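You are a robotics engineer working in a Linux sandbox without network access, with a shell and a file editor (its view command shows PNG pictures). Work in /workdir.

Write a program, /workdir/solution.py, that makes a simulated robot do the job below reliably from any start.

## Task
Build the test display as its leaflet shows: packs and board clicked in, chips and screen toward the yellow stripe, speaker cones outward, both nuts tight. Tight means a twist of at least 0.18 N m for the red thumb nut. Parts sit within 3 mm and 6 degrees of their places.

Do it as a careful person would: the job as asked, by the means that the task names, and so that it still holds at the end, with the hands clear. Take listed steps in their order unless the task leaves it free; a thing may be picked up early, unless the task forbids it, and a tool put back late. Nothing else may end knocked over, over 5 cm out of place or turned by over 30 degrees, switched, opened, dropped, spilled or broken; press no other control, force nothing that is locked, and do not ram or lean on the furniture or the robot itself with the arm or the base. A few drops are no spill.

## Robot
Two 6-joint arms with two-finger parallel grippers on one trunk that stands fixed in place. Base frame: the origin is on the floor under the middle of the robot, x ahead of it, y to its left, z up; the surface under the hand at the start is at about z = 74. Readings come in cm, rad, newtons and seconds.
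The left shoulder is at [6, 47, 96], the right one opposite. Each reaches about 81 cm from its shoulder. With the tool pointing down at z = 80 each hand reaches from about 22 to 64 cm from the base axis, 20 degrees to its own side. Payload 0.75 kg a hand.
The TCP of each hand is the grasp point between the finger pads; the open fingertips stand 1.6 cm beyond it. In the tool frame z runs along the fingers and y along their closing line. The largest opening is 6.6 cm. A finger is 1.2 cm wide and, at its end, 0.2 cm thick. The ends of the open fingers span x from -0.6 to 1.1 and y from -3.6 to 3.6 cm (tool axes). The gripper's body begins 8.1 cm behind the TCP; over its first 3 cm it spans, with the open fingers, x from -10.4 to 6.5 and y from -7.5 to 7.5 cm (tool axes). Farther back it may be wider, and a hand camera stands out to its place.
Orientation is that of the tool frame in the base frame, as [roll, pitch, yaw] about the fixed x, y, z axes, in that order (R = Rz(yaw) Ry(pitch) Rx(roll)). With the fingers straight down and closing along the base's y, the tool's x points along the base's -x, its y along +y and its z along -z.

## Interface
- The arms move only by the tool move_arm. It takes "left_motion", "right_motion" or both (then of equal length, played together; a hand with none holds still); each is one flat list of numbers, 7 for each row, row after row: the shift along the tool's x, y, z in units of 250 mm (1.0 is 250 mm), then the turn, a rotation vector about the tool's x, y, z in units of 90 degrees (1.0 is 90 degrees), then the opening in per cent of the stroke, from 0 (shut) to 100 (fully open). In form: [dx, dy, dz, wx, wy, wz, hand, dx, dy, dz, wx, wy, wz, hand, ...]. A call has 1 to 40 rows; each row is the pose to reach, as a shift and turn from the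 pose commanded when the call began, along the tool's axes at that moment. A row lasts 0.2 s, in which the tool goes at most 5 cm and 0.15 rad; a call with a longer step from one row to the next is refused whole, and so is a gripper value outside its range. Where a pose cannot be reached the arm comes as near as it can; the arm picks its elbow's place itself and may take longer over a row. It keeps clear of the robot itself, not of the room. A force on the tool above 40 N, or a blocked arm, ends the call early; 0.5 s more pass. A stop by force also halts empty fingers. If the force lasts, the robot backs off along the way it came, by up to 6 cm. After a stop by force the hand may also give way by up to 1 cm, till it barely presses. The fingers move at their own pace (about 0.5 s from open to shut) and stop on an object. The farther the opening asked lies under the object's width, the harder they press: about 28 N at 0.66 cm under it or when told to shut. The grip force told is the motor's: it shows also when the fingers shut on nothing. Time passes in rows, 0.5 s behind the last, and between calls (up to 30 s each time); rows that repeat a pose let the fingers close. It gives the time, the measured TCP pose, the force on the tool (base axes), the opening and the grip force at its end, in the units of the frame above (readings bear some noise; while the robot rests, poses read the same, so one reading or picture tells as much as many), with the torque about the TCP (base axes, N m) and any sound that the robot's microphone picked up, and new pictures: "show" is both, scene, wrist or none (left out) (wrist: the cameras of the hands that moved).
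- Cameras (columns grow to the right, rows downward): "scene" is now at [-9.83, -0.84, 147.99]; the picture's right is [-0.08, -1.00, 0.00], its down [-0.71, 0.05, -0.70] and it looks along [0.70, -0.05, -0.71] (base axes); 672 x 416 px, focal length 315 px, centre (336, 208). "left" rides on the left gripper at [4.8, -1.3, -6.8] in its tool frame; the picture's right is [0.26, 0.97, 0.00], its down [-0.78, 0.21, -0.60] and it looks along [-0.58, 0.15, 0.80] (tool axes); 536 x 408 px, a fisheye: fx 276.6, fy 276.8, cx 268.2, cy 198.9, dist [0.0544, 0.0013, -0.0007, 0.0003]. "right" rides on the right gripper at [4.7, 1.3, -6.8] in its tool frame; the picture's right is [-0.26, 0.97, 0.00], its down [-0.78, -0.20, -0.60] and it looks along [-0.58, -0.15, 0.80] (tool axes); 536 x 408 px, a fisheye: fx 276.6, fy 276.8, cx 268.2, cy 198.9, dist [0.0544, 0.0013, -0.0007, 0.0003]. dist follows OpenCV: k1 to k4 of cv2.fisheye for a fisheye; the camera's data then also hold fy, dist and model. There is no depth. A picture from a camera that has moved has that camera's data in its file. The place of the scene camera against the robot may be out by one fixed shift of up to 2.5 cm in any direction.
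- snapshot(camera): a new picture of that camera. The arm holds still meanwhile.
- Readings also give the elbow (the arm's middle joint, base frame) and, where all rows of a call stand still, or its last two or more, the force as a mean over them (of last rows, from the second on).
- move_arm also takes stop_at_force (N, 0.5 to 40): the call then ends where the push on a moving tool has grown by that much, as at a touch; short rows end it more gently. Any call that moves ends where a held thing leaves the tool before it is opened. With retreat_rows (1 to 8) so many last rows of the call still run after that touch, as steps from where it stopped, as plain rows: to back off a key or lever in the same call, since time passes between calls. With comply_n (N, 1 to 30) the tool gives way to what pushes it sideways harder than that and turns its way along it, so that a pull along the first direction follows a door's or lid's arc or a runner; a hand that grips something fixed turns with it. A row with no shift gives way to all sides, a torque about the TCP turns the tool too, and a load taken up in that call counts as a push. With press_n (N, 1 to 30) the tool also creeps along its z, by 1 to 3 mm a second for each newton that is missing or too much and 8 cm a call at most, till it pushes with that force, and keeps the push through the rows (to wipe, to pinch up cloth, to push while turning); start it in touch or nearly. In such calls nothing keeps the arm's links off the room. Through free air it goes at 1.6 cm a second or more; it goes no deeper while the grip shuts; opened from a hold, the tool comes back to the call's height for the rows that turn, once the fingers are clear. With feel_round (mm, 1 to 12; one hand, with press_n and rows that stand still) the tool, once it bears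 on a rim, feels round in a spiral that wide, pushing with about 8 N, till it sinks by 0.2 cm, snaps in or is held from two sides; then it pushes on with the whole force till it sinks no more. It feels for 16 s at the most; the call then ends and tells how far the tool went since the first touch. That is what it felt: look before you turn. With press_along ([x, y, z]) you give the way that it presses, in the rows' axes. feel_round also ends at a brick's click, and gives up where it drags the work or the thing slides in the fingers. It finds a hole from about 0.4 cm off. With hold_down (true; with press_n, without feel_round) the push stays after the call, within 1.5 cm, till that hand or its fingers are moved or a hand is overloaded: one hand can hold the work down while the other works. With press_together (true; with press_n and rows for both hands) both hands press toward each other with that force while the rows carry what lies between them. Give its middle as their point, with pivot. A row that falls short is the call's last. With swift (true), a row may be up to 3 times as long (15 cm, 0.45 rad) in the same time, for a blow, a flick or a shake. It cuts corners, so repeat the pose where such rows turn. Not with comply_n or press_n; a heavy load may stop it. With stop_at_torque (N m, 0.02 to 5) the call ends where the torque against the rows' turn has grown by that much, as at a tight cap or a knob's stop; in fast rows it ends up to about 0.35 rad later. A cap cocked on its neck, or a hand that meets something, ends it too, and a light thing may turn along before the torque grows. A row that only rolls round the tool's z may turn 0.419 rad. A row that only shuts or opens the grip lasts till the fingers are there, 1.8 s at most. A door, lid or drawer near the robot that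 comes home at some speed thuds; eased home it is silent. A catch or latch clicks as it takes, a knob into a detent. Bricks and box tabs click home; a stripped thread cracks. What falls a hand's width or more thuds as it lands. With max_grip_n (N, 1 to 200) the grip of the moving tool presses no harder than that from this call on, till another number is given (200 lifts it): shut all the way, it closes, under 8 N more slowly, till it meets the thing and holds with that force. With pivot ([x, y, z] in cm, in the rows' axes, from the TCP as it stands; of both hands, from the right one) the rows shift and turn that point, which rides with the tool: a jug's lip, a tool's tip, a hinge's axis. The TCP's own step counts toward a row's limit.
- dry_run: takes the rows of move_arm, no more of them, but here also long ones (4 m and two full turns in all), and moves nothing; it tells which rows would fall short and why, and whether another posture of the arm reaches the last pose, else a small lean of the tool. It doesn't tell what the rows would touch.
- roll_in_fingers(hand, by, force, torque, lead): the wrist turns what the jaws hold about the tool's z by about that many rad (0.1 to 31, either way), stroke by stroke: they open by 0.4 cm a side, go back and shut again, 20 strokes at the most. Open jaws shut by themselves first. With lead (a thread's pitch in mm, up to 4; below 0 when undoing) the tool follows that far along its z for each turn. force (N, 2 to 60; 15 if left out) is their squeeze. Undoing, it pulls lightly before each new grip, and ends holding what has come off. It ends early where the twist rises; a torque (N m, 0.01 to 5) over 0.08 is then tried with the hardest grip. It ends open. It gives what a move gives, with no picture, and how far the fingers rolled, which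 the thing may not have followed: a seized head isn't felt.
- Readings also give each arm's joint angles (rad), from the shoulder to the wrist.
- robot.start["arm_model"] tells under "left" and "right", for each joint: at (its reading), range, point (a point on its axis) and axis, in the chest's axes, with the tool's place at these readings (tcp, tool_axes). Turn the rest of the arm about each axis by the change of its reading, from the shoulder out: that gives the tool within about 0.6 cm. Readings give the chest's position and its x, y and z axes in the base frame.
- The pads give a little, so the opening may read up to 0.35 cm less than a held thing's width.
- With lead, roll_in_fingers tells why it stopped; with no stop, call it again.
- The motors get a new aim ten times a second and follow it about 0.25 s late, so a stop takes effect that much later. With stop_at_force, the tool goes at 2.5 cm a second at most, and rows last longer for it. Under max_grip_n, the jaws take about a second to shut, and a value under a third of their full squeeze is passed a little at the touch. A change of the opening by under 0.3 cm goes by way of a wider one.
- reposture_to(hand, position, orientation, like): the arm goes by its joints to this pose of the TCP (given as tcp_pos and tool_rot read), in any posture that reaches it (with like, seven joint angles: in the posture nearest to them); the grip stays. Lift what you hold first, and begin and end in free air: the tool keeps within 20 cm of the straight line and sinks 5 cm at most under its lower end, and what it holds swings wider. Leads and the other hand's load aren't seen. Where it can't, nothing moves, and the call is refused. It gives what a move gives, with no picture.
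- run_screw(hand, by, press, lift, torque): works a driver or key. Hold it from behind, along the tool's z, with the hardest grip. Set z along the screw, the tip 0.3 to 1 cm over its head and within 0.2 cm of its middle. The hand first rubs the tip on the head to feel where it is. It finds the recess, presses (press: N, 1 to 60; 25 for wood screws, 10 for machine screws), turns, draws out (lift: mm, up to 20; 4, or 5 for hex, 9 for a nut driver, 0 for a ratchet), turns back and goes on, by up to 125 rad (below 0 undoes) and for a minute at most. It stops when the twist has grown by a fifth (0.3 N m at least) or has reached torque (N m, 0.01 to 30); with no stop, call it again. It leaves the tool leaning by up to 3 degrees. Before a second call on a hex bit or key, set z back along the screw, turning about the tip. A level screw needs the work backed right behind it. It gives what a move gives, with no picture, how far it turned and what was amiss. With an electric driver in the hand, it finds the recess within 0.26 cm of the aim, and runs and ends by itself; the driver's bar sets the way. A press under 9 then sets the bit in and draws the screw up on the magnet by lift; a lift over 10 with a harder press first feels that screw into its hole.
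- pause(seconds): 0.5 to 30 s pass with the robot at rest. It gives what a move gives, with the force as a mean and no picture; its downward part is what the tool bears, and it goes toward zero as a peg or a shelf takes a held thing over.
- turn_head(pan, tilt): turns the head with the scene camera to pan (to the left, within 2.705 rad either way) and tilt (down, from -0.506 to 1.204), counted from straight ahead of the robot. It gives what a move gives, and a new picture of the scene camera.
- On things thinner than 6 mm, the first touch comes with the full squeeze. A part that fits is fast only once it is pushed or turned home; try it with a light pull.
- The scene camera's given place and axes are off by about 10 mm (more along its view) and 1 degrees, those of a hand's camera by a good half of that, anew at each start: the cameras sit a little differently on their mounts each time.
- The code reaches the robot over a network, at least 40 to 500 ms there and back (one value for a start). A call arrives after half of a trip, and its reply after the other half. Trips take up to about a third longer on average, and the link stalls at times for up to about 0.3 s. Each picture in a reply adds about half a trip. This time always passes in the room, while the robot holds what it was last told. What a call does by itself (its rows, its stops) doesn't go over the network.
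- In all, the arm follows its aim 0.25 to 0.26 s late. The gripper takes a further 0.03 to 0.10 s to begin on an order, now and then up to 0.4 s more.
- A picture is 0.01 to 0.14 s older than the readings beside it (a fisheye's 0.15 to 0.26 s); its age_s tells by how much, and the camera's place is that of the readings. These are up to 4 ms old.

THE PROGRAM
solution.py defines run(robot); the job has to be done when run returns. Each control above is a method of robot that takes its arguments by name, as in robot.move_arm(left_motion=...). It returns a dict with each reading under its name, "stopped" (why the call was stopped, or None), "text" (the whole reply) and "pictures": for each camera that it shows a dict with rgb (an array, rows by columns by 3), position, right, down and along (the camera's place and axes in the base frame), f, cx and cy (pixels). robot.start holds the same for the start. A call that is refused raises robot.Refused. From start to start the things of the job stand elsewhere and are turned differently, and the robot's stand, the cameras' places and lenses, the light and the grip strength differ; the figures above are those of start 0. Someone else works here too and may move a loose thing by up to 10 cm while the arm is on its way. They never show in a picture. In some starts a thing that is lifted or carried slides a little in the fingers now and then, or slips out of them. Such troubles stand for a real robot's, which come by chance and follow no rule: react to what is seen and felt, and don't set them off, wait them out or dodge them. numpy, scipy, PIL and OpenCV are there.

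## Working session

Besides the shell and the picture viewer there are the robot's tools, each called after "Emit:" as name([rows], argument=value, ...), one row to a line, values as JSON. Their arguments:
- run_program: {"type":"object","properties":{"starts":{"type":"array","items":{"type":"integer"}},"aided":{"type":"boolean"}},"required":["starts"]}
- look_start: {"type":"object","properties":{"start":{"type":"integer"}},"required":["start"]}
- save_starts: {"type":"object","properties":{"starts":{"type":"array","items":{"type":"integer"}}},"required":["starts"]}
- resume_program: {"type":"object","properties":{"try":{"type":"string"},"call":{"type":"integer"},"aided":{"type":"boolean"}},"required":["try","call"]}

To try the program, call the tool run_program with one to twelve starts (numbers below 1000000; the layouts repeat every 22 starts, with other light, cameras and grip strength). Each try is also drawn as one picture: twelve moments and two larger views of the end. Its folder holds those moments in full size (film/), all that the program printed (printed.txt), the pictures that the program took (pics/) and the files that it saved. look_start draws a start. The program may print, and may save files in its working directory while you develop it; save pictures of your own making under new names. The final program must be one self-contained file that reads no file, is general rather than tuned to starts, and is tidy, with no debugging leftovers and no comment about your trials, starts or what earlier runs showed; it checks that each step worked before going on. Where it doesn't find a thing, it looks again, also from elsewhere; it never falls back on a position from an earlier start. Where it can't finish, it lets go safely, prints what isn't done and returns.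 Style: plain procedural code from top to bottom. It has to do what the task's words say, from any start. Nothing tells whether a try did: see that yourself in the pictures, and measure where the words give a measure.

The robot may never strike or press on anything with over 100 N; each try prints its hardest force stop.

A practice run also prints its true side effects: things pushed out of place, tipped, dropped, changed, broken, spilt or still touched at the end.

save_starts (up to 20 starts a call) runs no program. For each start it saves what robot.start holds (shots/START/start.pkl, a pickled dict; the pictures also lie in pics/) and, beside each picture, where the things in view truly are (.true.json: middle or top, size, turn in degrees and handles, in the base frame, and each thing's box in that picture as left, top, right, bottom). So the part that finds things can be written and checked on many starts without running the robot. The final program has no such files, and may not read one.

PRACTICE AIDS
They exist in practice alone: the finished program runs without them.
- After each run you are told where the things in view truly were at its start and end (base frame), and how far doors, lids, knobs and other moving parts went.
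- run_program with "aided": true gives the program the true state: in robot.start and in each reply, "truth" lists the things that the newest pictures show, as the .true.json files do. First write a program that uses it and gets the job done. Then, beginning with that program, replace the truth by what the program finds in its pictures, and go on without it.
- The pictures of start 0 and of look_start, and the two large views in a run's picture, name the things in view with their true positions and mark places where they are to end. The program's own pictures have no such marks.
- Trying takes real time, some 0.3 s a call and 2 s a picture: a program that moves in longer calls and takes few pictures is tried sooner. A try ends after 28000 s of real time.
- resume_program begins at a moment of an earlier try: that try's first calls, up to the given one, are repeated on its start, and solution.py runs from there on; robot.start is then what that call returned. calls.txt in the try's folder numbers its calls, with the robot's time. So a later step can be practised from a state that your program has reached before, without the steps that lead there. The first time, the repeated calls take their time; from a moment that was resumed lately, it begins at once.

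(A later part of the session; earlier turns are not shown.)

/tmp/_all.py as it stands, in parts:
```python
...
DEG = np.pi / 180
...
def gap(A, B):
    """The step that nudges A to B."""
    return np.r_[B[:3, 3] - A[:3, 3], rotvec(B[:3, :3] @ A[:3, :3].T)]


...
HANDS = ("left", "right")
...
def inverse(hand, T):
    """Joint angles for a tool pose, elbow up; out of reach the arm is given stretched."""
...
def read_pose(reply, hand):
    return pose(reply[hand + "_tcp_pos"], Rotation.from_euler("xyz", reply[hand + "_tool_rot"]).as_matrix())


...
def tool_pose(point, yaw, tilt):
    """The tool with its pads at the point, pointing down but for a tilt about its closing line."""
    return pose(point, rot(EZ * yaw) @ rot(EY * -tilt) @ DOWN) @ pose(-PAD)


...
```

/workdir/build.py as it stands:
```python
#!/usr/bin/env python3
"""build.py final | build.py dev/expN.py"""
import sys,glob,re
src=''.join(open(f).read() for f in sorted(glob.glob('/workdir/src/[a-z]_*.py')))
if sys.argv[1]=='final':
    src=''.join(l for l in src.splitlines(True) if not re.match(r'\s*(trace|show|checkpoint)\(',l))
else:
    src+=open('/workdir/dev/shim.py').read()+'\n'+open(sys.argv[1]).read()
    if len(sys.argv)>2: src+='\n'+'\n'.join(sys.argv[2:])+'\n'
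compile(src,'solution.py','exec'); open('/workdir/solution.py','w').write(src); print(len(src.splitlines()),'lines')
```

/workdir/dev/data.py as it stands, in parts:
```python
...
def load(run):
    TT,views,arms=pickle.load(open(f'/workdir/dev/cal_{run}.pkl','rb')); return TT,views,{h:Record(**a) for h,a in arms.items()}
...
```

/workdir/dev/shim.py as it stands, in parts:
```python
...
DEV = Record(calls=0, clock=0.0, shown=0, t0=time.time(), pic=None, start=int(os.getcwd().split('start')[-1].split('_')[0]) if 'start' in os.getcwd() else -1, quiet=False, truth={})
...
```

```bash
cd /workdir && grep -v "settle\|allow a turn" runs/008_start1/printed.txt | cut -c1-170 | head -120
```

```text
4 11s mount left 0.92 173.40 [-0.01 0.38 -4.16 -0.22 0.08 0.50]
4 11s register left 0.83 1141.16 [-0.92 -4.18 -4.28 0.92 -1.74 -0.18]
6 15s mount left 0.85 173.40 [-0.05 -0.02 -0.03 -0.01 0.05 0.02]
6 15s register left 0.81 1112.48 [0.11 0.20 0.75 0.12 0.17 0.02]
8 20s register left 0.80 1343.20 [1.45 -0.36 0.70 0.01 0.13 -0.05]
10 24s register left 0.83 1316.62 [-0.56 0.07 -0.31 0.02 0.00 0.05]
10 24s calibrated True
13 33s mount right 0.94 168.70 [1.68 0.37 -6.19 0.17 -0.03 0.18]
13 33s register right 0.76 1143.33 [5.78 -2.21 -2.51 -2.96 -0.72 0.37]
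15 37s mount right 0.86 168.70 [0.00 0.09 -0.02 0.03 -0.00 0.05]
15 37s register right 0.80 1096.14 [-0.51 1.55 1.31 -0.28 -0.02 -0.07]
17 42s register right 0.78 1328.16 [0.49 -0.04 -0.04 0.08 0.04 0.06]
19 46s register right 0.83 1315.42 [-0.67 0.67 -0.34 -0.14 -0.09 -0.18]
19 46s calibrated True
20 51s CHECKPOINT calibrated real 64 cpu 3
20 51s PART left pack right tilt 14.00 cost 0.88
23 59s register right 0.80 936.10 [0.22 -0.08 -0.33 0.04 -0.18 -0.13]
23 59s refine pack right 0.69 144.89 [-0.72 -0.59 -0.94 0.16 0.55 -0.43]
30 71s gripped 1.95 [0.88 -0.25 0.92]
31 73s lifted 1.95
37 85s register left 0.75 965.63 [-0.45 0.75 1.28 0.04 -0.08 0.00]
37 85s refine pack left 0.78 86.27 [1.52 -1.10 -0.98 0.25 -1.17 0.14]
38 85s register right 0.63 793.11 [0.32 -0.19 -0.46 0.05 -0.17 0.02]
38 85s refine pack right 0.53 219.57 [-1.43 2.58 1.03 1.23 -0.43 -0.15]
38 85s align 0 [-0.28 -1.81 -1.77 -1.47 1.78 -0.07] grip moved [-1.57 0.12 0.23 1.52 -1.46 -0.34]
40 88s register left 0.75 958.80 [-0.10 0.41 0.61 0.05 -0.06 0.08]
40 88s refine pack left 0.74 86.27 [0.53 -0.76 0.33 -0.44 -0.08 0.05]
41 88s register right 0.60 824.60 [-0.02 -0.23 -0.11 0.07 -0.09 -0.03]
41 88s refine pack right 0.58 217.03 [-0.72 0.75 -0.14 0.51 0.12 -0.33]
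41 88s align 1 [0.30 -0.16 -0.48 0.02 0.01 0.37] grip moved [-0.10 0.22 -0.20 0.02 -0.06 0.29]
41 88s CHECKPOINT aligned real 126 cpu 4
42 93s STOPPED stopped in row 3 (right hand): it sank and bears again, or is held from two sides; the commanded pose is now the measured one
42 93s felt [-0.47 0.70 1.00 -0.07 0.29 -0.16] w 1.92
43 95s pressed [0.54 2.78 -0.41 0.50 0.08 -0.08] w 1.92
44 95s register left 0.74 940.95 [-1.25 -1.29 0.39 -0.02 -0.00 0.11]
44 95s refine pack left 0.76 72.60 [1.28 -4.87 0.34 -2.23 -1.76 0.73]
45 95s register right 0.62 830.89 [-1.00 -1.58 0.45 -0.11 -0.14 0.20]
45 95s refine pack right 0.57 286.05 [-1.25 3.02 -0.42 1.95 0.91 -0.38]
45 95s seen [0.57 0.93 -0.48 0.22 -0.77 0.25] w 1.92
48 101s register left 0.73 961.52 [-0.95 -0.87 0.08 0.00 0.01 0.12]
48 101s refine pack left 0.38 58.15 [0.09 0.04 -0.61 0.09 -0.14 0.51]
48 101s released [0.28 -0.20 -22.3 -0.24 -0.47 0.41] w 2.63
48 101s CHECKPOINT left pack real 149 cpu 5
48 101s PART right pack right tilt 0.00 cost 0.47
51 109s register right 0.78 899.03 [0.75 -0.21 -0.67 -0.09 0.05 0.14]
51 109s refine pack right 0.72 139.53 [-1.14 -3.23 0.01 -1.33 0.17 -0.05]
55 117s gripped 1.92 [-0.05 0.12 0.96]
56 118s lifted 1.92
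59 126s register left 0.70 1063.98 [-0.29 -1.19 -0.69 -0.09 0.02 0.09]
59 126s refine pack left 0.80 94.01 [1.04 -0.18 -1.79 1.04 -0.92 -0.09]
60 126s register right 0.59 974.80 [0.09 -0.64 -0.01 -0.08 0.00 0.20]
60 126s refine pack right 0.43 210.73 [-1.70 2.12 1.21 1.88 0.56 0.67]
60 126s align 0 [0.89 -1.97 0.74 -2.90 0.33 -0.61] grip moved [-2.04 0.65 0.57 0.37 -2.92 -0.54]
67 137s register left 0.70 1047.92 [-0.24 -0.90 -0.64 -0.10 0.02 0.09]
67 137s refine pack left 0.69 91.65 [-0.21 -0.47 -0.02 -0.16 -0.04 -0.29]
68 137s register right 0.63 950.72 [-0.48 -0.96 0.13 -0.00 -0.05 0.27]
68 137s refine pack right 0.50 207.32 [-0.34 0.06 0.09 0.10 0.09 0.29]
68 137s align 1 [0.40 -0.04 3.45 0.09 -0.31 -0.13] grip moved [0.28 0.45 -0.06 -0.03 0.07 0.04]
68 137s CHECKPOINT aligned real 210 cpu 6
69 157s felt [4.82 10.1 6.08 1.86 -1.70 0.32] w 1.92
70 174s felt again [4.90 14.9 6.03 2.04 -1.90 1.89] w 1.92
71 191s felt again [4.95 14.6 5.67 0.82 -0.90 0.86] w 1.92
72 209s felt again [4.35 15.0 5.35 0.93 -1.37 -0.08] w 1.92
73 211s pressed [5.60 15.7 4.93 1.04 -1.54 -0.19] w 1.92
74 211s register left 0.70 1121.70 [-0.75 -0.99 -0.53 -0.07 -0.06 0.02]
74 211s refine pack left 0.76 71.45 [0.65 -2.31 0.20 -1.29 -0.20 0.91]
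75 211s register right 0.63 893.01 [-0.83 -1.71 0.36 -0.05 -0.14 0.09]
75 211s refine pack right 0.52 234.64 [0.48 1.09 -0.21 1.25 -0.34 -0.26]
75 211s seen [6.73 14.5 4.91 1.02 -2.09 0.46] w 1.92
78 216s register left 0.69 1077.80 [-0.33 -0.72 -0.54 -0.05 0.01 0.07]
78 216s refine pack left 0.07 62.82 [-1.03 -1.45 -0.06 0.24 -0.16 0.29]
78 216s released [-3.40 23.5 -16.0 1.04 -1.64 1.20] w 2.65
78 216s CHECKPOINT right pack real 349 cpu 7
78 216s PART driver board left tilt 7.00 cost 0.25
81 231s register left 0.72 865.81 [0.18 -1.53 0.29 0.06 -0.05 0.17]
81 231s refine board left 0.69 163.94 [-0.44 -0.24 0.81 -0.10 -2.58 -0.35]
87 242s gripped 0.05 [0.73 -0.58 1.09]
88 243s lifted 0.05
93 254s register right 0.69 969.87 [-0.41 -2.01 -0.49 -0.25 0.07 -0.02]
93 254s refine board right 0.77 240.51 [-3.11 -2.84 -0.97 -0.01 0.99 0.83]
94 254s register left 0.44 719.31 [-0.39 -1.63 -0.15 -0.05 0.03 0.11]
94 254s refine board left 0.27 99.87 [-1.03 -0.40 0.36 0.04 0.07 0.01]
94 254s align 0 [3.70 3.55 1.09 0.21 -1.16 -1.08] grip moved [-2.67 -3.13 1.32 0.88 -0.00 -0.95]
97 259s register right 0.71 969.23 [-0.48 -0.95 -0.44 -0.19 -0.03 -0.04]
97 259s refine board right 0.71 233.04 [-0.27 0.07 0.25 -0.01 0.01 -0.32]
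98 259s register left 0.47 773.27 [0.57 -1.49 0.05 -0.06 0.28 0.11]
98 259s refine board left 0.49 145.22 [-1.83 -0.56 0.48 -0.03 1.10 0.23]
98 259s align 1 [1.60 -0.02 -0.04 0.24 -1.05 -0.27] grip moved [-0.24 -2.11 -0.57 1.07 -0.08 -0.03]
103 267s register right 0.71 980.87 [-0.32 -0.54 -0.41 -0.05 -0.04 -0.01]
103 267s refine board right 0.70 224.13 [0.92 0.26 -0.08 -0.13 -1.00 -0.05]
104 267s register left 0.46 747.41 [0.61 -0.94 -0.29 -0.14 0.31 0.19]
104 267s refine board left 0.30 124.54 [0.28 0.18 -0.12 -0.01 0.20 0.05]
104 267s align 2 [-1.62 0.30 -0.13 -0.13 1.04 0.14] grip moved [0.39 0.88 0.06 -1.03 -0.14 0.18]
104 267s CHECKPOINT aligned real 427 cpu 9
105 287s felt [4.33 -3.50 0.63 -1.32 -1.87 -0.92] w 0.05
106 290s pressed [11.4 -6.29 0.08 -2.31 -2.76 -0.18] w 0.13
107 290s register right 0.72 980.25 [-0.48 -0.23 -0.26 -0.04 -0.07 -0.02]
107 290s refine board right 0.73 210.21 [-8.19 0.88 0.92 2.15 5.14 -0.41]
108 290s register left 0.43 690.58 [-0.39 -1.19 0.05 -0.27 0.33 0.07]
108 290s refine board left 0.60 179.92 [1.98 0.84 -0.79 0.04 0.05 0.38]
108 290s seen [5.18 -4.57 0.20 -0.15 2.44 -0.14] w 0.13
111 296s register right 0.71 969.28 [-0.07 -0.37 -0.45 -0.04 -0.05 -0.00]
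111 296s refine board right 0.59 208.73 [-0.74 4.77 0.78 -0.52 -2.21 1.21]
111 296s released [1.14 -1.37 1.49 -0.57 0.33 0.82] w 0.70
111 296s CHECKPOINT driver board real 481 cpu 10
111 296s PART back left post right tilt 35.00 cost 3.42
114 309s register right 0.75 336.37 [-0.21 -0.15 0.20 0.03 -0.03 0.15]
114 309s refine post right 0.71 122.85 [-2.47 -1.19 -1.26 0.44 0.23 0.42]
121 321s gripped 1.92 [0.04 0.47 -0.12]
122 323s lifted 1.92
129 336s register left 0.53 843.21 [-0.44 -0.19 0.40 -0.02 0.08 -0.05]
129 336s refine post left 0.70 113.77 [-0.25 0.05 1.10 0.02 -0.16 -0.36]
130 336s register right 0.73 23.15 [-1.01 -0.02 -0.29 -0.03 0.13 0.12]
130 336s refine post right 0.69 222.96 [0.61 -0.44 -0.60 -0.01 -0.36 -0.33]
130 336s align 0 [0.19 0.03 1.63 -0.04 0.50 0.80] grip moved [0.03 -0.37 -0.63 0.82 -0.00 0.27]
133 341s register left 0.54 842.07 [-0.50 -0.18 0.40 -0.04 0.07 -0.03]
133 341s refine post left 0.69 115.53 [-0.41 -0.21 0.38 -0.14 0.03 -0.02]
134 341s register right 0.67 23.95 [-1.12 -0.28 -0.22 -0.06 0.14 0.14]
134 341s refine post right 0.69 219.30 [0.26 -0.10 -0.37 -0.00 -0.00 0.47]
134 341s align 1 [0.68 -0.14 1.73 0.35 -0.16 -0.61] grip moved [0.25 0.15 -0.19 -0.28 0.14 -0.35]
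```

View /workdir/runs/008_start1/film.png

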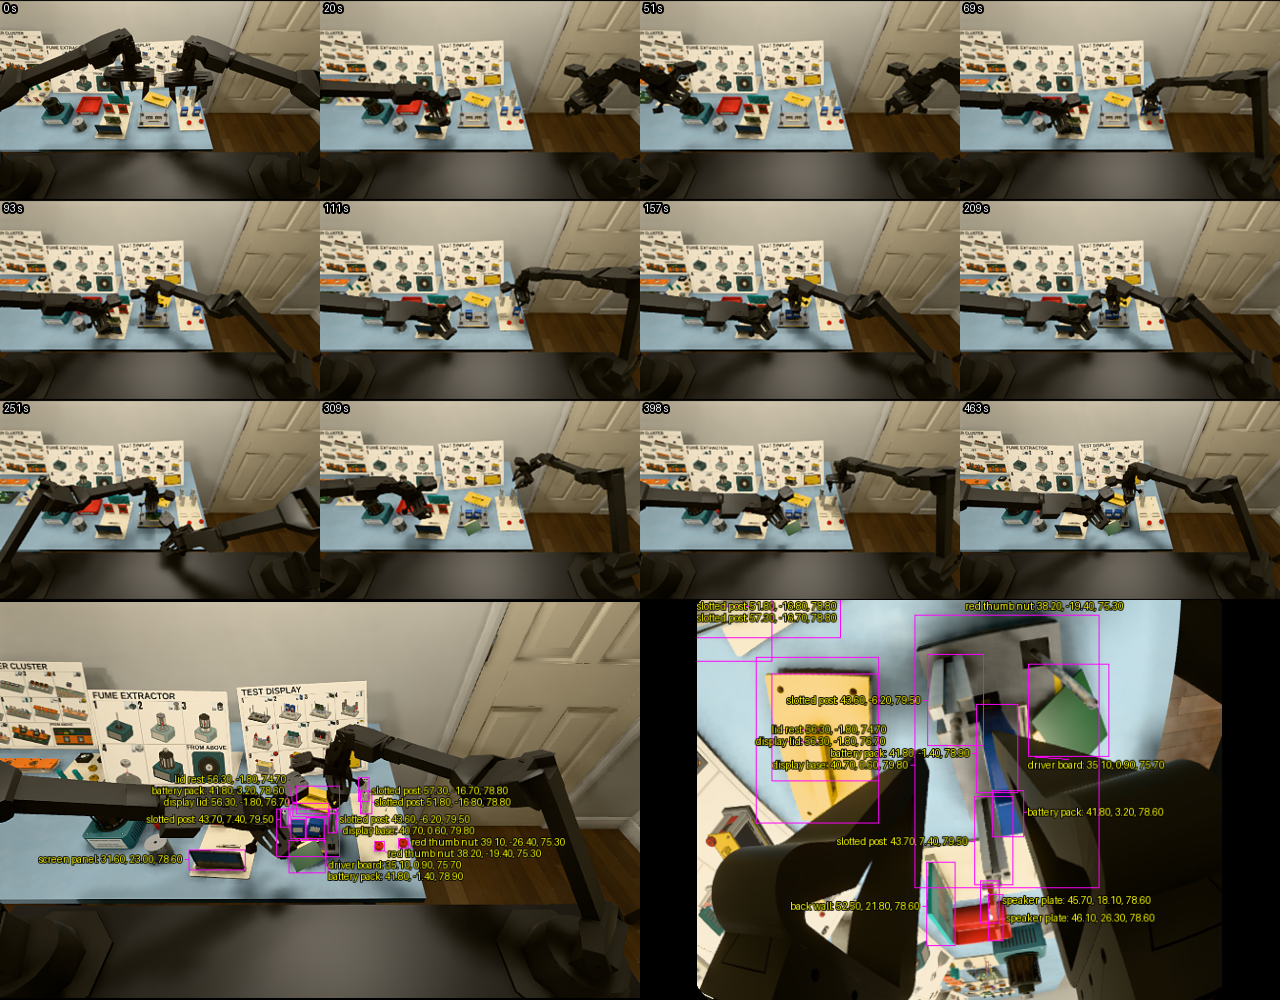

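```bash
cd /workdir && grep "settle" runs/008_start1/printed.txt | sed 's/-1.00/-/g; s/1.00/+/g' | cut -c1-150 | head -60; grep -A22 "^#43 " runs/008_start1/log.txt | grep -v "^left\|chest\|head" | cut -c1-200; grep -i "click\|thud\|sound\|heard" runs/008_start*/log.txt | head
```

```text
25 62s settle 0 [1.44 0.67 -0.15] [0.25 -0.20 -0.14] [-1.16 1.64 -1.58 3.22 -5.29 -1.67] [-0.47 + + + - -]
26 64s settle 1 [0.60 -1.11 2.11] [-0.17 -0.00 -0.10] [-1.51 -3.65 -2.39 -5.00 6.91 4.73] [- + -0.31 + - -]
27 66s settle 0 [-1.27 -0.02 -2.86] [-0.01 -0.01 -0.03] [1.58 2.82 6.61 2.17 -9.58 -1.41] [- + + + - -]
28 68s settle 1 [-1.08 0.65 -0.18] [0.09 0.21 0.01] [0.98 0.33 0.50 4.06 1.78 -1.31] [0.32 + + + - -]
29 69s settle 2 [0.73 -0.31 0.82] [-0.14 -0.07 0.16] [-0.39 -0.25 -3.49 -4.43 4.17 0.60] [+ + + + 0.49 -]
33 80s settle 0 [1.64 4.11 4.05] [0.63 -0.45 -0.01] [1.94 -0.12 -12.0 0.25 -1.62 1.79] [-0.73 + + 0.65 - -0.46]
34 82s settle 1 [-2.49 -1.24 -1.47] [-0.28 0.23 0.03] [2.03 -3.05 10.2 -0.09 -1.01 1.48] [0.89 + - 0.65 - -0.46]
35 83s settle 2 [1.10 -0.14 0.99] [-0.12 -0.06 -0.02] [-0.78 2.55 -8.78 -2.74 7.15 1.53] [+ - + 0.65 - -0.46]
36 85s settle 3 [-0.19 -0.33 -1.72] [0.00 0.18 -0.10] [-1.05 2.40 1.24 2.70 -1.78 -0.21] [0.35 + - - + -0.46]
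38 85s settle 0 [-0.28 -1.81 -1.77] [-1.48 1.79 -0.07] [-5.29 44.2 -84.5 4.41 79.7 8.25] [0.35 + - - + -0.46]
39 88s settle 1 [0.11 -0.17 -0.28] [0.09 0.04 0.09] [-1.11 -0.83 2.86 2.32 -2.33 -3.66] [- + - + + +]
53 112s settle 0 [0.06 0.01 -] [-0.27 0.10 0.41] [1.49 4.17 -3.25 -3.73 2.99 -3.70] [+ + + - - +]
54 114s settle 0 [-0.56 -0.31 0.29] [-0.13 0.04 0.09] [0.83 -1.21 1.12 -1.99 1.96 0.48] [+ + + - - -0.20]
58 126s settle 0 [0.22 -0.03 0.16] [0.01 -0.02 -0.05] [-0.26 -0.15 -0.26 -0.19 -0.01 0.68] [+ + - - - +]
60 126s settle 0 [0.89 -1.97 0.74] [-2.92 0.33 -0.61] [8.19 56.0 -111.0 -26.3 99.2 23.3] [+ + - - - +]
61 129s settle 1 [-0.99 -0.32 -0.13] [0.20 0.28 0.27] [-1.46 -5.01 10.2 5.71 -5.12 -7.14] [+ + - - + +]
62 131s settle 2 [1.72 -1.45 0.35] [-0.09 -0.38 -0.24] [-1.23 -5.28 9.21 -6.20 -6.65 4.20] [-0.22 - + + - -]
63 132s settle 3 [-0.00 1.39 1.27] [0.20 -0.03 -0.03] [0.75 0.52 -5.50 1.68 1.94 0.86] [- - + - - +]
64 134s settle 4 [-1.81 -0.78 -5.36] [-0.49 0.44 0.26] [1.34 13.1 -7.16 0.85 5.46 -3.41] [-0.37 - - 0.40 0.62 +]
65 135s settle 5 [-0.19 1.47 2.60] [0.48 -0.26 0.06] [1.15 -11.4 13.1 1.51 -11.2 0.14] [0.74 + - 0.40 + -]
66 137s settle 6 [-0.15 -0.45 3.52] [0.02 -0.27 -0.13] [1.21 -11.8 11.2 -3.37 -2.50 4.19] [+ - + + - -]
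83 235s settle 0 [1.45 -1.62 +] [-0.11 0.01 -0.15] [0.30 2.93 -9.07 2.16 5.52 -3.22] [+ + + - - +]
84 236s settle 1 [-1.14 1.76 0.66] [-0.02 -0.10 0.03] [-1.66 -7.16 9.23 -0.52 -3.65 -1.21] [+ + - 0.80 + -]
85 238s settle 2 [0.44 -1.03 0.22] [-0.01 -0.00 0.25] [1.73 1.69 -3.79 -0.90 1.41 6.81] [-0.38 - + 0.80 - -]
86 240s settle 0 [-0.17 -0.45 0.00] [0.13 0.14 -0.32] [1.19 1.91 -3.69 -0.82 5.31 -3.42] [+ + + + - -]
90 251s settle 0 [0.80 -1.69 0.26] [-0.32 -0.12 0.19] [-0.00 0.92 -2.25 1.64 -4.65 2.49] [+ + + -0.32 - -]
91 253s settle 1 [-0.80 0.72 -0.11] [0.19 0.16 0.16] [0.39 0.29 -0.45 -0.31 4.27 3.68] [+ + -0.88 + - -]
92 254s settle 2 [0.59 0.71 0.12] [0.20 -0.17 -0.25] [0.39 0.25 -1.18 -4.51 2.12 -2.61] [+ + -0.88 + + +]
94 254s settle 0 [3.70 3.55 1.09] [0.21 -1.16 -1.09] [-1.12 -13.4 21.4 -17.0 -16.4 -16.6] [+ + -0.88 + + +]
95 258s settle 1 [0.44 -0.75 0.08] [-0.33 0.00 0.31] [-1.30 -1.68 3.42 3.50 -6.45 2.80] [0.07 - + - - -]
96 259s settle 2 [-0.50 -0.51 0.69] [0.20 0.06 -0.35] [1.70 3.61 -9.59 -1.22 9.63 -3.56] [- - + + - +]
98 259s settle 0 [1.60 -0.02 -0.04] [0.24 -1.06 -0.27] [5.82 -4.31 8.15 -18.5 -12.0 5.84] [- - + + - +]
99 262s settle 1 [-1.78 -1.10 0.09] [-0.14 0.04 -0.12] [2.76 -2.49 4.65 2.16 -3.69 -0.17] [+ - + - - +]
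100 264s settle 2 [1.09 -0.37 -0.52] [0.03 -0.02 0.01] [-0.83 4.86 -7.50 -0.73 2.89 -0.27] [+ - + 0.80 - +]
101 265s settle 3 [0.60 2.13 -0.69] [0.38 -0.02 -0.10] [-1.20 0.76 0.38 -4.44 3.96 -1.49] [0.31 + - 0.80 + +]
102 267s settle 4 [-0.70 0.56 -0.21] [-0.26 0.04 0.09] [-1.12 -6.77 14.0 3.70 -10.3 -] [-0.69 + - - + +]
116 312s settle 0 [0.69 -1.63 -0.23] [-0.00 0.04 0.04] [-3.38 2.11 -3.23 -0.73 3.71 -1.98] [- + + + - -]
117 314s settle 1 [0.96 -0.54 1.43] [-0.05 -0.29 0.09] [-0.83 -1.78 -2.29 -2.03 0.34 -1.65] [- + - + + -]
118 316s settle 0 [0.41 0.01 1.65] [-0.24 -0.11 0.20] [1.18 -1.69 -4.78 -6.93 4.16 4.03] [- + + + - -]
119 317s settle 1 [-1.29 1.30 -0.08] [0.25 -0.05 0.14] [1.49 -2.27 6.74 6.44 -2.95 -6.94] [-0.02 -0.41 - - + +]
120 319s settle 2 [0.15 0.84 0.67] [0.04 0.12 -0.31] [1.35 -0.99 -0.22 0.89 -1.17 6.92] [+ - + + - -]
124 330s settle 0 [2.91 2.53 4.16] [0.78 -0.34 -0.27] [-2.09 -0.72 -7.24 4.96 -6.69 -0.72] [- + + + - -]
125 332s settle 1 [-1.45 -1.59 -2.12] [-0.54 -0.03 0.07] [2.64 -2.12 7.30 -7.78 0.65 2.72] [- + - + - -]
126 333s settle 2 [-0.18 1.75 4.10] [0.26 -0.38 0.25] [2.46 -3.27 -5.81 -1.60 1.90 -1.19] [+ -0.77 + - - +]
127 335s settle 3 [-1.68 0.34 -4.64] [-0.02 0.43 0.04] [0.23 4.24 7.41 7.48 -5.45 -4.09] [+ - - - 0.59 +]
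128 336s settle 4 [0.56 -0.36 2.12] [-0.03 -0.02 0.12] [-1.25 0.68 -8.58 -1.18 8.66 0.70] [+ + + + - -]
130 336s settle 0 [0.19 0.03 1.63] [-0.04 0.50 0.81] [-5.02 14.7 -33.3 8.48 30.9 -7.66] [+ + + + - -]
131 339s settle 1 [1.07 -1.46 -1.13] [-0.02 -0.01 -0.46] [-1.76 -5.60 14.2 -0.97 -10.4 2.16] [- + - + + -]
132 341s settle 2 [0.54 -0.45 1.75] [0.21 -0.13 -0.17] [-1.09 -7.74 10.2 1.54 -6.86 -1.56] [- - + + - -]
134 341s settle 0 [0.68 -0.14 1.73] [0.35 -0.16 -0.62] [-0.21 -12.3 19.7 0.83 -17.1 3.65] [- - + + - -]
135 344s settle 1 [0.78 0.83 1.22] [-0.00 -0.41 0.12] [1.89 0.63 -5.37 -5.56 -0.05 0.18] [- - + + - +]
136 346s settle 2 [-4.77 -1.01 -6.99] [-0.69 0.79 0.75] [2.06 9.91 -0.04 5.39 12.3 -7.40] [0.57 - - - - +]
137 347s settle 3 [1.13 0.15 0.63] [-0.00 -0.04 -0.66] [0.71 -1.22 0.14 -5.96 -4.87 12.9] [+ + - + + -]
138 349s settle 4 [0.03 1.45 1.90] [0.52 0.01 0.28] [-1.67 -0.85 -1.20 10.2 -1.17 -9.50] [+ -0.02 - - - +]
139 350s settle 5 [2.11 -1.85 -0.15] [-0.29 -0.19 -0.17] [-2.08 0.58 -2.65 -7.35 2.72 3.20] [-0.39 -0.02 - + - -]
140 352s settle 6 [-0.35 0.34 0.83] [0.23 0.27 -0.15] [-1.29 -1.06 0.80 5.69 -0.11 1.08] [- -0.02 - - + +]
154 402s settle 0 [-2.80 -1.61 -2.12] [-0.07 0.21 -0.36] [-0.25 -4.62 15.7 -0.22 -7.07 6.58] [- + + -0.27 - -]
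155 403s settle 1 [1.26 0.29 1.43] [-0.05 0.00 0.25] [-0.54 2.00 -8.84 -0.06 7.08 -5.20] [- - + -0.27 - +]
156 405s settle 0 [0.46 -0.98 -1.58] [-0.11 -0.04 -0.12] [-1.26 2.80 0.90 -2.80 -3.26 2.35] [- + + - - +]
157 406s settle 1 [0.49 -0.70 0.71] [-0.12 -0.04 -0.13] [-0.71 -0.66 -1.46 -2.80 2.56 2.79] [- + + - - +]
#43 move_arm {'press_n': 25, 'press_along': [0.21925123782410877, -0.03457824883895783, 0.9750555058148368]} rows=[8]
clock: 95.1
right_tcp_pos: [41.55, 3.83, 81.02]
right_tool_rot: [3.109, 0.284, -1.595]
right_ft_force: [-13.9, -20.1, 26.4]
right_mean force: [-5.56, -9.95, 19.55]
right_torque: [-0.65, 0.21, 0.12]
right_gripper_width: 1.92
right_grip_force: 29.2
right_joint angles: [0.897, 1.012, 0.0, 0.784, 0.216, 1.147, -0.724]
right_elbow: [23.81, -24.69, 106.91]
right joints allow a turn about the tool's z of: [3.665, -2.269]
runs/008_start1/log.txt:heard: snap
```

```bash
cd /workdir/dev && python3 - <<'E'
from lib import *
L=pickle.load(open('/workdir/runs/004_start0/log.pkl','rb')); print(len(L)); pq=None
np.set_printoptions(precision=1)
for i,(n,kw,r,m) in enumerate(L[1:]):
    hs=[h for h in HANDS if h+'_motion' in kw]
    if not hs: continue
    h=hs[0]; q=inverse(h,read_pose(r,h)); c=inverse(h,m['cmd'][h])
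    if pq is not None and i<62: print(i,len(kw[h+'_motion'])//7,'dcmd',(c-pc)*1e3,'dq',(q-pq)*1e3,'e',(q-c)*1e3)
    pq,pc=q,c
E
```

```text
220
2 3 dcmd [ 367.   856.3 -691.9   -0.  -164.4  364. ] dq [ 369.7  854.5 -672.4  -11.3 -166.5  363.7] e [ 0.2  4.3 17.4 -4.1 -4.1 -1.5]
3 3 dcmd [ 3.  0.  0.  0.  0. -0.] dq [-0.4  2.9 -5.7  0.7  2.1  1.5] e [-3.2  7.2 11.7 -3.3 -2.  -0.1]
4 3 dcmd [ 3.  0.  0. -0.  0.  0.] dq [ 1.4  0.6  0.7  3.6 -0.7 -2.4] e [-4.7  7.8 12.4  0.3 -2.8 -2.5]
5 3 dcmd [ 3.  0. -0.  0.  0.  0.] dq [ 2.4  0.   0.2  1.4 -1.8 -1.9] e [-5.3  7.8 12.7  1.6 -4.5 -4.3]
6 3 dcmd [ 3.  0.  0. -0.  0.  0.] dq [ 5.7  2.3 -2.2 -1.3  1.4  4. ] e [-2.6 10.1 10.4  0.3 -3.1 -0.3]
7 3 dcmd [ 3.  0.  0. -0.  0.  0.] dq [ 2.2  2.6 -5.5  1.6  7.  -1.2] e [-3.4 12.7  5.   1.9  3.9 -1.5]
8 3 dcmd [-6.  0.  0.  0.  0. -0.] dq [-0.3 -0.4  1.4 -3.7 -2.9 -1.4] e [ 2.4 12.3  6.4 -1.8  1.  -2.9]
9 3 dcmd [-6.  0.  0. -0.  0. -0.] dq [-10.8   1.1  -1.9   4.4   2.   -2.7] e [-2.4 13.4  4.5  2.5  3.  -5.7]
10 3 dcmd [-3.  0. -0. -0.  0.  0.] dq [ 0.3  0.7 -1.6 -4.2 -0.4  8.3] e [ 0.9 14.1  2.9 -1.7  2.6  2.6]
11 3 dcmd [-3.  0.  0.  0.  0. -0.] dq [-0.1  0.2 -0.4 -0.   0.2 -0.1] e [ 3.8 14.3  2.4 -1.7  2.8  2.5]
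12 3 dcmd [-3.  0.  0. -0.  0.  0.] dq [-1.8 -1.4  2.7 -0.  -1.3 -0.8] e [ 5.  13.   5.2 -1.7  1.5  1.7]
13 3 dcmd [-3.  0. -0.  0.  0. -0.] dq [-3.8  0.4 -1.  -0.1  0.6 -3.8] e [ 4.2 13.4  4.1 -1.8  2.1 -2.1]
14 3 dcmd [-3.  0.  0.  0.  0.  0.] dq [-5.8 -0.4  5.8 -0.8 -7.5  0.6] e [ 1.4 13.   9.9 -2.6 -5.4 -1.5]
15 3 dcmd [-3.  0.  0.  0.  0. -0.] dq [-3.1  0.2  3.1  0.8 -1.2 -1.3] e [ 1.3 13.2 13.  -1.8 -6.6 -2.8]
16 3 dcmd [-6.  0.  0. -0.  0.  0.] dq [-6.6 -0.3  1.6 -0.  -1.3 -0.6] e [ 0.7 12.8 14.6 -1.8 -7.9 -3.4]
17 3 dcmd [ 6.  0.  0.  0.  0. -0.] dq [ 0.9  0.2 -0.7  0.1  0.5  4.9] e [-4.4 13.1 13.9 -1.7 -7.4  1.5]
18 3 dcmd [ 6.  0.  0. -0.  0.  0.] dq [ 9.2 -0.2  0.7  0.  -0.5  0.2] e [-1.2 12.9 14.6 -1.7 -7.9  1.7]
19 3 dcmd [ 6.  0.  0.  0.  0. -0.] dq [ 4.7  0.1 -0.1 -0.   0.  -0.3] e [-2.5 12.9 14.5 -1.7 -7.8  1.4]
20 3 dcmd [ 0.  4.  0. -0.  0.  0.] dq [-0.  -0.5 -3.1  0.2  7.9 -0.1] e [-2.5  8.4 11.4 -1.5  0.1  1.3]
21 3 dcmd [-0.  4. -0. -0.  0. -0.] dq [ 0.2  3.5 -2.6  0.1  1.9  0.2] e [-2.3  7.9  8.8 -1.4  2.   1.5]
22 3 dcmd [ 0.  4.  0.  0. -0.  0.] dq [ 0.2  6.5 -2.4 -0.6 -2.   0.3] e [-2.1 10.5  6.4 -2.  -0.   1.8]
23 3 dcmd [ 0.  4.  0. -0.  0.  0.] dq [ 0.3  0.1  0.1  0.  -0.3  0.3] e [-1.8  6.6  6.5 -2.  -0.3  2. ]
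24 3 dcmd [-0.  4. -0. -0.  0. -0.] dq [-0.   3.9  0.1  0.9 -0.5 -0.3] e [-1.9  6.5  6.6 -1.1 -0.8  1.7]
25 3 dcmd [ 0.  4.  0.  0. -0.  0.] dq [-0.   1.9  1.8 -0.  -3.7 -0. ] e [-1.9  4.4  8.5 -1.1 -4.6  1.7]
26 3 dcmd [ 0. -8. -0. -0.  0.  0.] dq [ 0.8  1.  -4.  -1.8  9.4  1.1] e [-1.1 13.4  4.5 -3.   4.9  2.8]
27 3 dcmd [-0. -8. -0. -0.  0. -0.] dq [ 0.4 -0.2  0.4  0.  -0.2  0.4] e [-0.7 21.2  4.9 -3.   4.7  3.2]
28 3 dcmd [ 0. -4.  0.  0.  0.  0.] dq [-0.4  0.4 -0.1  2.  -3.9 -0.8] e [-1.1 25.6  4.8 -1.   0.8  2.4]
29 3 dcmd [ 0. -4.  0.  0. -0. -0.] dq [ 0.3 -0.7  0.5 -0.7  0.9  0.4] e [-0.8 28.9  5.3 -1.7  1.7  2.9]
30 3 dcmd [-0. -4.  0. -0.  0.  0.] dq [-0.1 -0.5 -0.1  0.7  1.3 -0.3] e [-0.9 32.4  5.2 -0.9  3.   2.6]
31 3 dcmd [ 0. -4.  0.  0. -0. -0.] dq [-0.2 -3.4  1.  -0.3 -4.6 -0. ] e [-1.1 32.9  6.2 -1.3 -1.7  2.5]
32 3 dcmd [ 0. -4.  0.  0.  0.  0.] dq [ 0.2 -2.3  2.2 -0.1 -2.7  0.3] e [-1.  34.7  8.4 -1.4 -4.4  2.8]
33 3 dcmd [ 0. -4. -0.  0. -0.  0.] dq [-0.   0.8 -4.2  0.1  6.1 -0.1] e [-1.  39.5  4.2 -1.2  1.7  2.7]
34 3 dcmd [ 0. -8.  0. -0.  0.  0.] dq [ -0.1 -10.9   0.9   0.2  -0.6  -2. ] e [-1.1 36.6  5.2 -1.1  1.1  0.6]
35 3 dcmd [-0.  8.  0.  0.  0. -0.] dq [ 1.  -0.9  4.9 -1.5 -5.4  1.4] e [-0.1 27.7 10.1 -2.5 -4.3  2. ]
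36 3 dcmd [-0.  8.  0. -0.  0. -0.] dq [-0.4 -1.   1.   1.4 -1.5 -0.7] e [-0.5 18.7 11.1 -1.2 -5.8  1.3]
37 3 dcmd [0. 8. 0. 0. 0. 0.] dq [-0.3  1.5 -4.9  1.   8.3  0.4] e [-0.8 12.1  6.3 -0.2  2.5  1.7]
38 3 dcmd [ 0.  0.  6. -0.  0.  0.] dq [ 0.   0.2  0.4 -0.  -0.6  0. ] e [-0.8 12.3  0.6 -0.2  2.   1.7]
39 3 dcmd [ 0. -0.  6.  0. -0.  0.] dq [ 0.5 -0.9 11.  -1.2 -4.3 -0.3] e [-0.3 11.4  5.6 -1.4 -2.3  1.4]
40 3 dcmd [-0.  0.  6. -0.  0. -0.] dq [ 0.1 -1.3  8.9  0.3 -2.  -0.1] e [-0.3 10.1  8.6 -1.2 -4.3  1.4]
41 3 dcmd [ 0.  0.  6.  0. -0.  0.] dq [-0.3  1.   2.1 -0.5  0.4  1.7] e [-0.6 11.1  4.6 -1.7 -3.8  3.1]
42 3 dcmd [-0. -0.  6. -0.  0. -0.] dq [-0.7  0.3  7.3  1.  -1.2 -1. ] e [-1.2 11.4  5.9 -0.7 -5.1  2.1]
43 3 dcmd [0. 0. 6. 0. 0. 0.] dq [-0.5  0.5  6.6  1.   0.6 -1. ] e [-1.8 11.9  6.5  0.4 -4.4  1.1]
44 3 dcmd [  0.   0. -12.   0.  -0.   0.] dq [ 0.3 -0.1 -0.2 -0.6  2.4  0.4] e [-1.5 11.8 18.3 -0.2 -2.1  1.5]
45 3 dcmd [  0.  -0. -12.  -0.   0.  -0.] dq [  0.7  -0.4 -16.7  -0.7   1.5  -0.8] e [-0.8 11.4 13.6 -1.  -0.5  0.6]
46 3 dcmd [ 0.  0. -6. -0.  0.  0.] dq [  0.1  -0.  -12.8   1.1   4.3  -0. ] e [-0.8 11.4  6.8  0.1  3.8  0.6]
47 3 dcmd [ 0.  0. -6.  0. -0. -0.] dq [ 0.5  0.3 -1.6 -1.5 -0.1  0.9] e [-0.2 11.7 11.2 -1.4  3.7  1.5]
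48 3 dcmd [ 0.  0. -6. -0.  0.  0.] dq [ -0.3   0.3  -1.4   0.9 -10.3  -0.4] e [-0.5 12.  15.9 -0.5 -6.6  1.1]
49 3 dcmd [-0. -0. -6. -0. -0. -0.] dq [ -0.1   1.9 -10.2  -0.1   6.8  -0.1] e [-0.6 13.9 11.7 -0.5  0.3  1.1]
50 3 dcmd [ 0.  0. -6. -0. -0.  0.] dq [ 0.  -1.  -0.3 -2.3 -2.1  0.5] e [-0.6 12.9 17.4 -2.9 -1.8  1.6]
51 3 dcmd [-0.  0. -6.  0.  0. -0.] dq [ -0.1   0.3 -10.1   4.8   3.2   0.9] e [-0.6 13.2 13.3  1.9  1.4  2.6]
52 3 dcmd [  0.  -0. -12.   0.   0.   0.] dq [  0.    1.6 -15.   -1.1   1.3  -1.8] e [-0.6 14.7 10.4  0.8  2.7  0.8]
53 3 dcmd [ 0.  0. 12. -0. -0.  0.] dq [ 0.3 -1.3  5.7 -0.6 -2.2  0.5] e [-0.3 13.4  4.1  0.2  0.5  1.2]
54 3 dcmd [ 0. -0. 12. -0.  0.  0.] dq [-0.4 -1.6 20.1  0.4 -7.1 -0.5] e [-0.7 11.8 12.2  0.5 -6.7  0.8]
55 3 dcmd [ 0.  0. 12.  0.  0.  0.] dq [-0.2 -0.3 13.9  0.6  0.5 -0.4] e [-0.9 11.6 14.1  1.2 -6.2  0.3]
56 3 dcmd [0. 0. 0. 8. 0. 0.] dq [ 0.4  1.1 -2.8  3.8  5.1  1.5] e [-0.5 12.6 11.3 -3.  -1.1  1.8]
57 3 dcmd [0. 0. 0. 8. 0. 0.] dq [ 0.3  1.  -1.7 11.   2.3 -1.2] e [-0.3 13.7  9.6 -0.1  1.2  0.7]
58 3 dcmd [ 0.  0.  0.  8.  0. -0.] dq [-0.2 -2.3  3.2  0.6 -4.5  0.6] e [-0.5 11.4 12.8 -7.5 -3.3  1.3]
59 3 dcmd [0. 0. 0. 8. 0. 0.] dq [ 0.4  2.1 -4.9 11.1  4.2  1.1] e [-0.1 13.5  8.  -4.3  0.9  2.4]
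60 3 dcmd [0. 0. 0. 8. 0. 0.] dq [ 0.4  0.3 -0.1  7.3 -0.6 -0.1] e [ 0.3 13.8  7.9 -5.1  0.3  2.3]
61 3 dcmd [0. 0. 0. 8. 0. 0.] dq [-0.1 -1.2 -0.9  8.7  0.1  1.2] e [ 0.2 12.7  7.  -4.4  0.4  3.5]
```

```bash
cd /workdir && cat > dev/exp2.py <<'E'
def run(robot):
    h='right'; T=tool_pose((41,0,92),90*DEG,10*DEG); out=[]
    r=robot.reposture_to(hand=h,position=list(T[:3,3]),orientation=list(Rotation.from_matrix(T[:3,:3]).as_euler('xyz')))
    def go(tag,rows,**kw):
        r=robot.move_arm(right_motion=[float(v) for row in rows for v in [*np.array(row[:3])/250,*np.array(row[3:])/90,100]],**kw)
        P=read_pose(r,h); e=gap(T,P)*[10,10,10,57.3,57.3,57.3]; out.append((tag,P,r['clock'])); print(tag,e,(inverse(h,P)-inverse(h,T))*1e3,r['clock'],r['stopped'] or '')
    Z=[0]*6; s=DEV.start
    def tiny(k,a): return [a*(-1)**k,0,0,0,0,0]
    if s==1:
        for k in range(6): go('zero3',[Z]*3)
        for k in range(14): go('tiny1',[tiny(k,.01)])
        for k in range(14): go('tiny3',[tiny(k,.01)]*3)
        for k in range(14): go('0.3mm',[tiny(k,.3)]*2)
    if s==2:
        for k in range(14): go('1mm',[tiny(k,1)]*2)
        for k in range(14): go('back',[tiny(0,3),Z,Z])
        for k in range(10): go('back+10',[tiny(0,3)]+[Z]*10)
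    if s==3:
        for k in range(14): go('roll',[[0,0,0,0,0,(-1)**k*.5]]*2)
        for k in range(14): go('stop',[tiny(0,3),Z,Z],stop_at_force=30)
        for k in range(14): go('comply',[tiny(0,3),Z,Z],comply_n=30)
    if s==4:
        for k in range(14): go('dither',[[a*np.cos(i*2.),a*np.sin(i*2.),a*np.cos(i*2.6)*1.5,0,0,0] for i,a in enumerate(np.linspace(6,0,10))]+[Z])
        for k in range(14): go('swift',[tiny(0,3),Z,Z],swift=True)
    pickle.dump(out,open('out.pkl','wb'))
E
python3 build.py dev/exp2.py
```

```text
1173 lines
```

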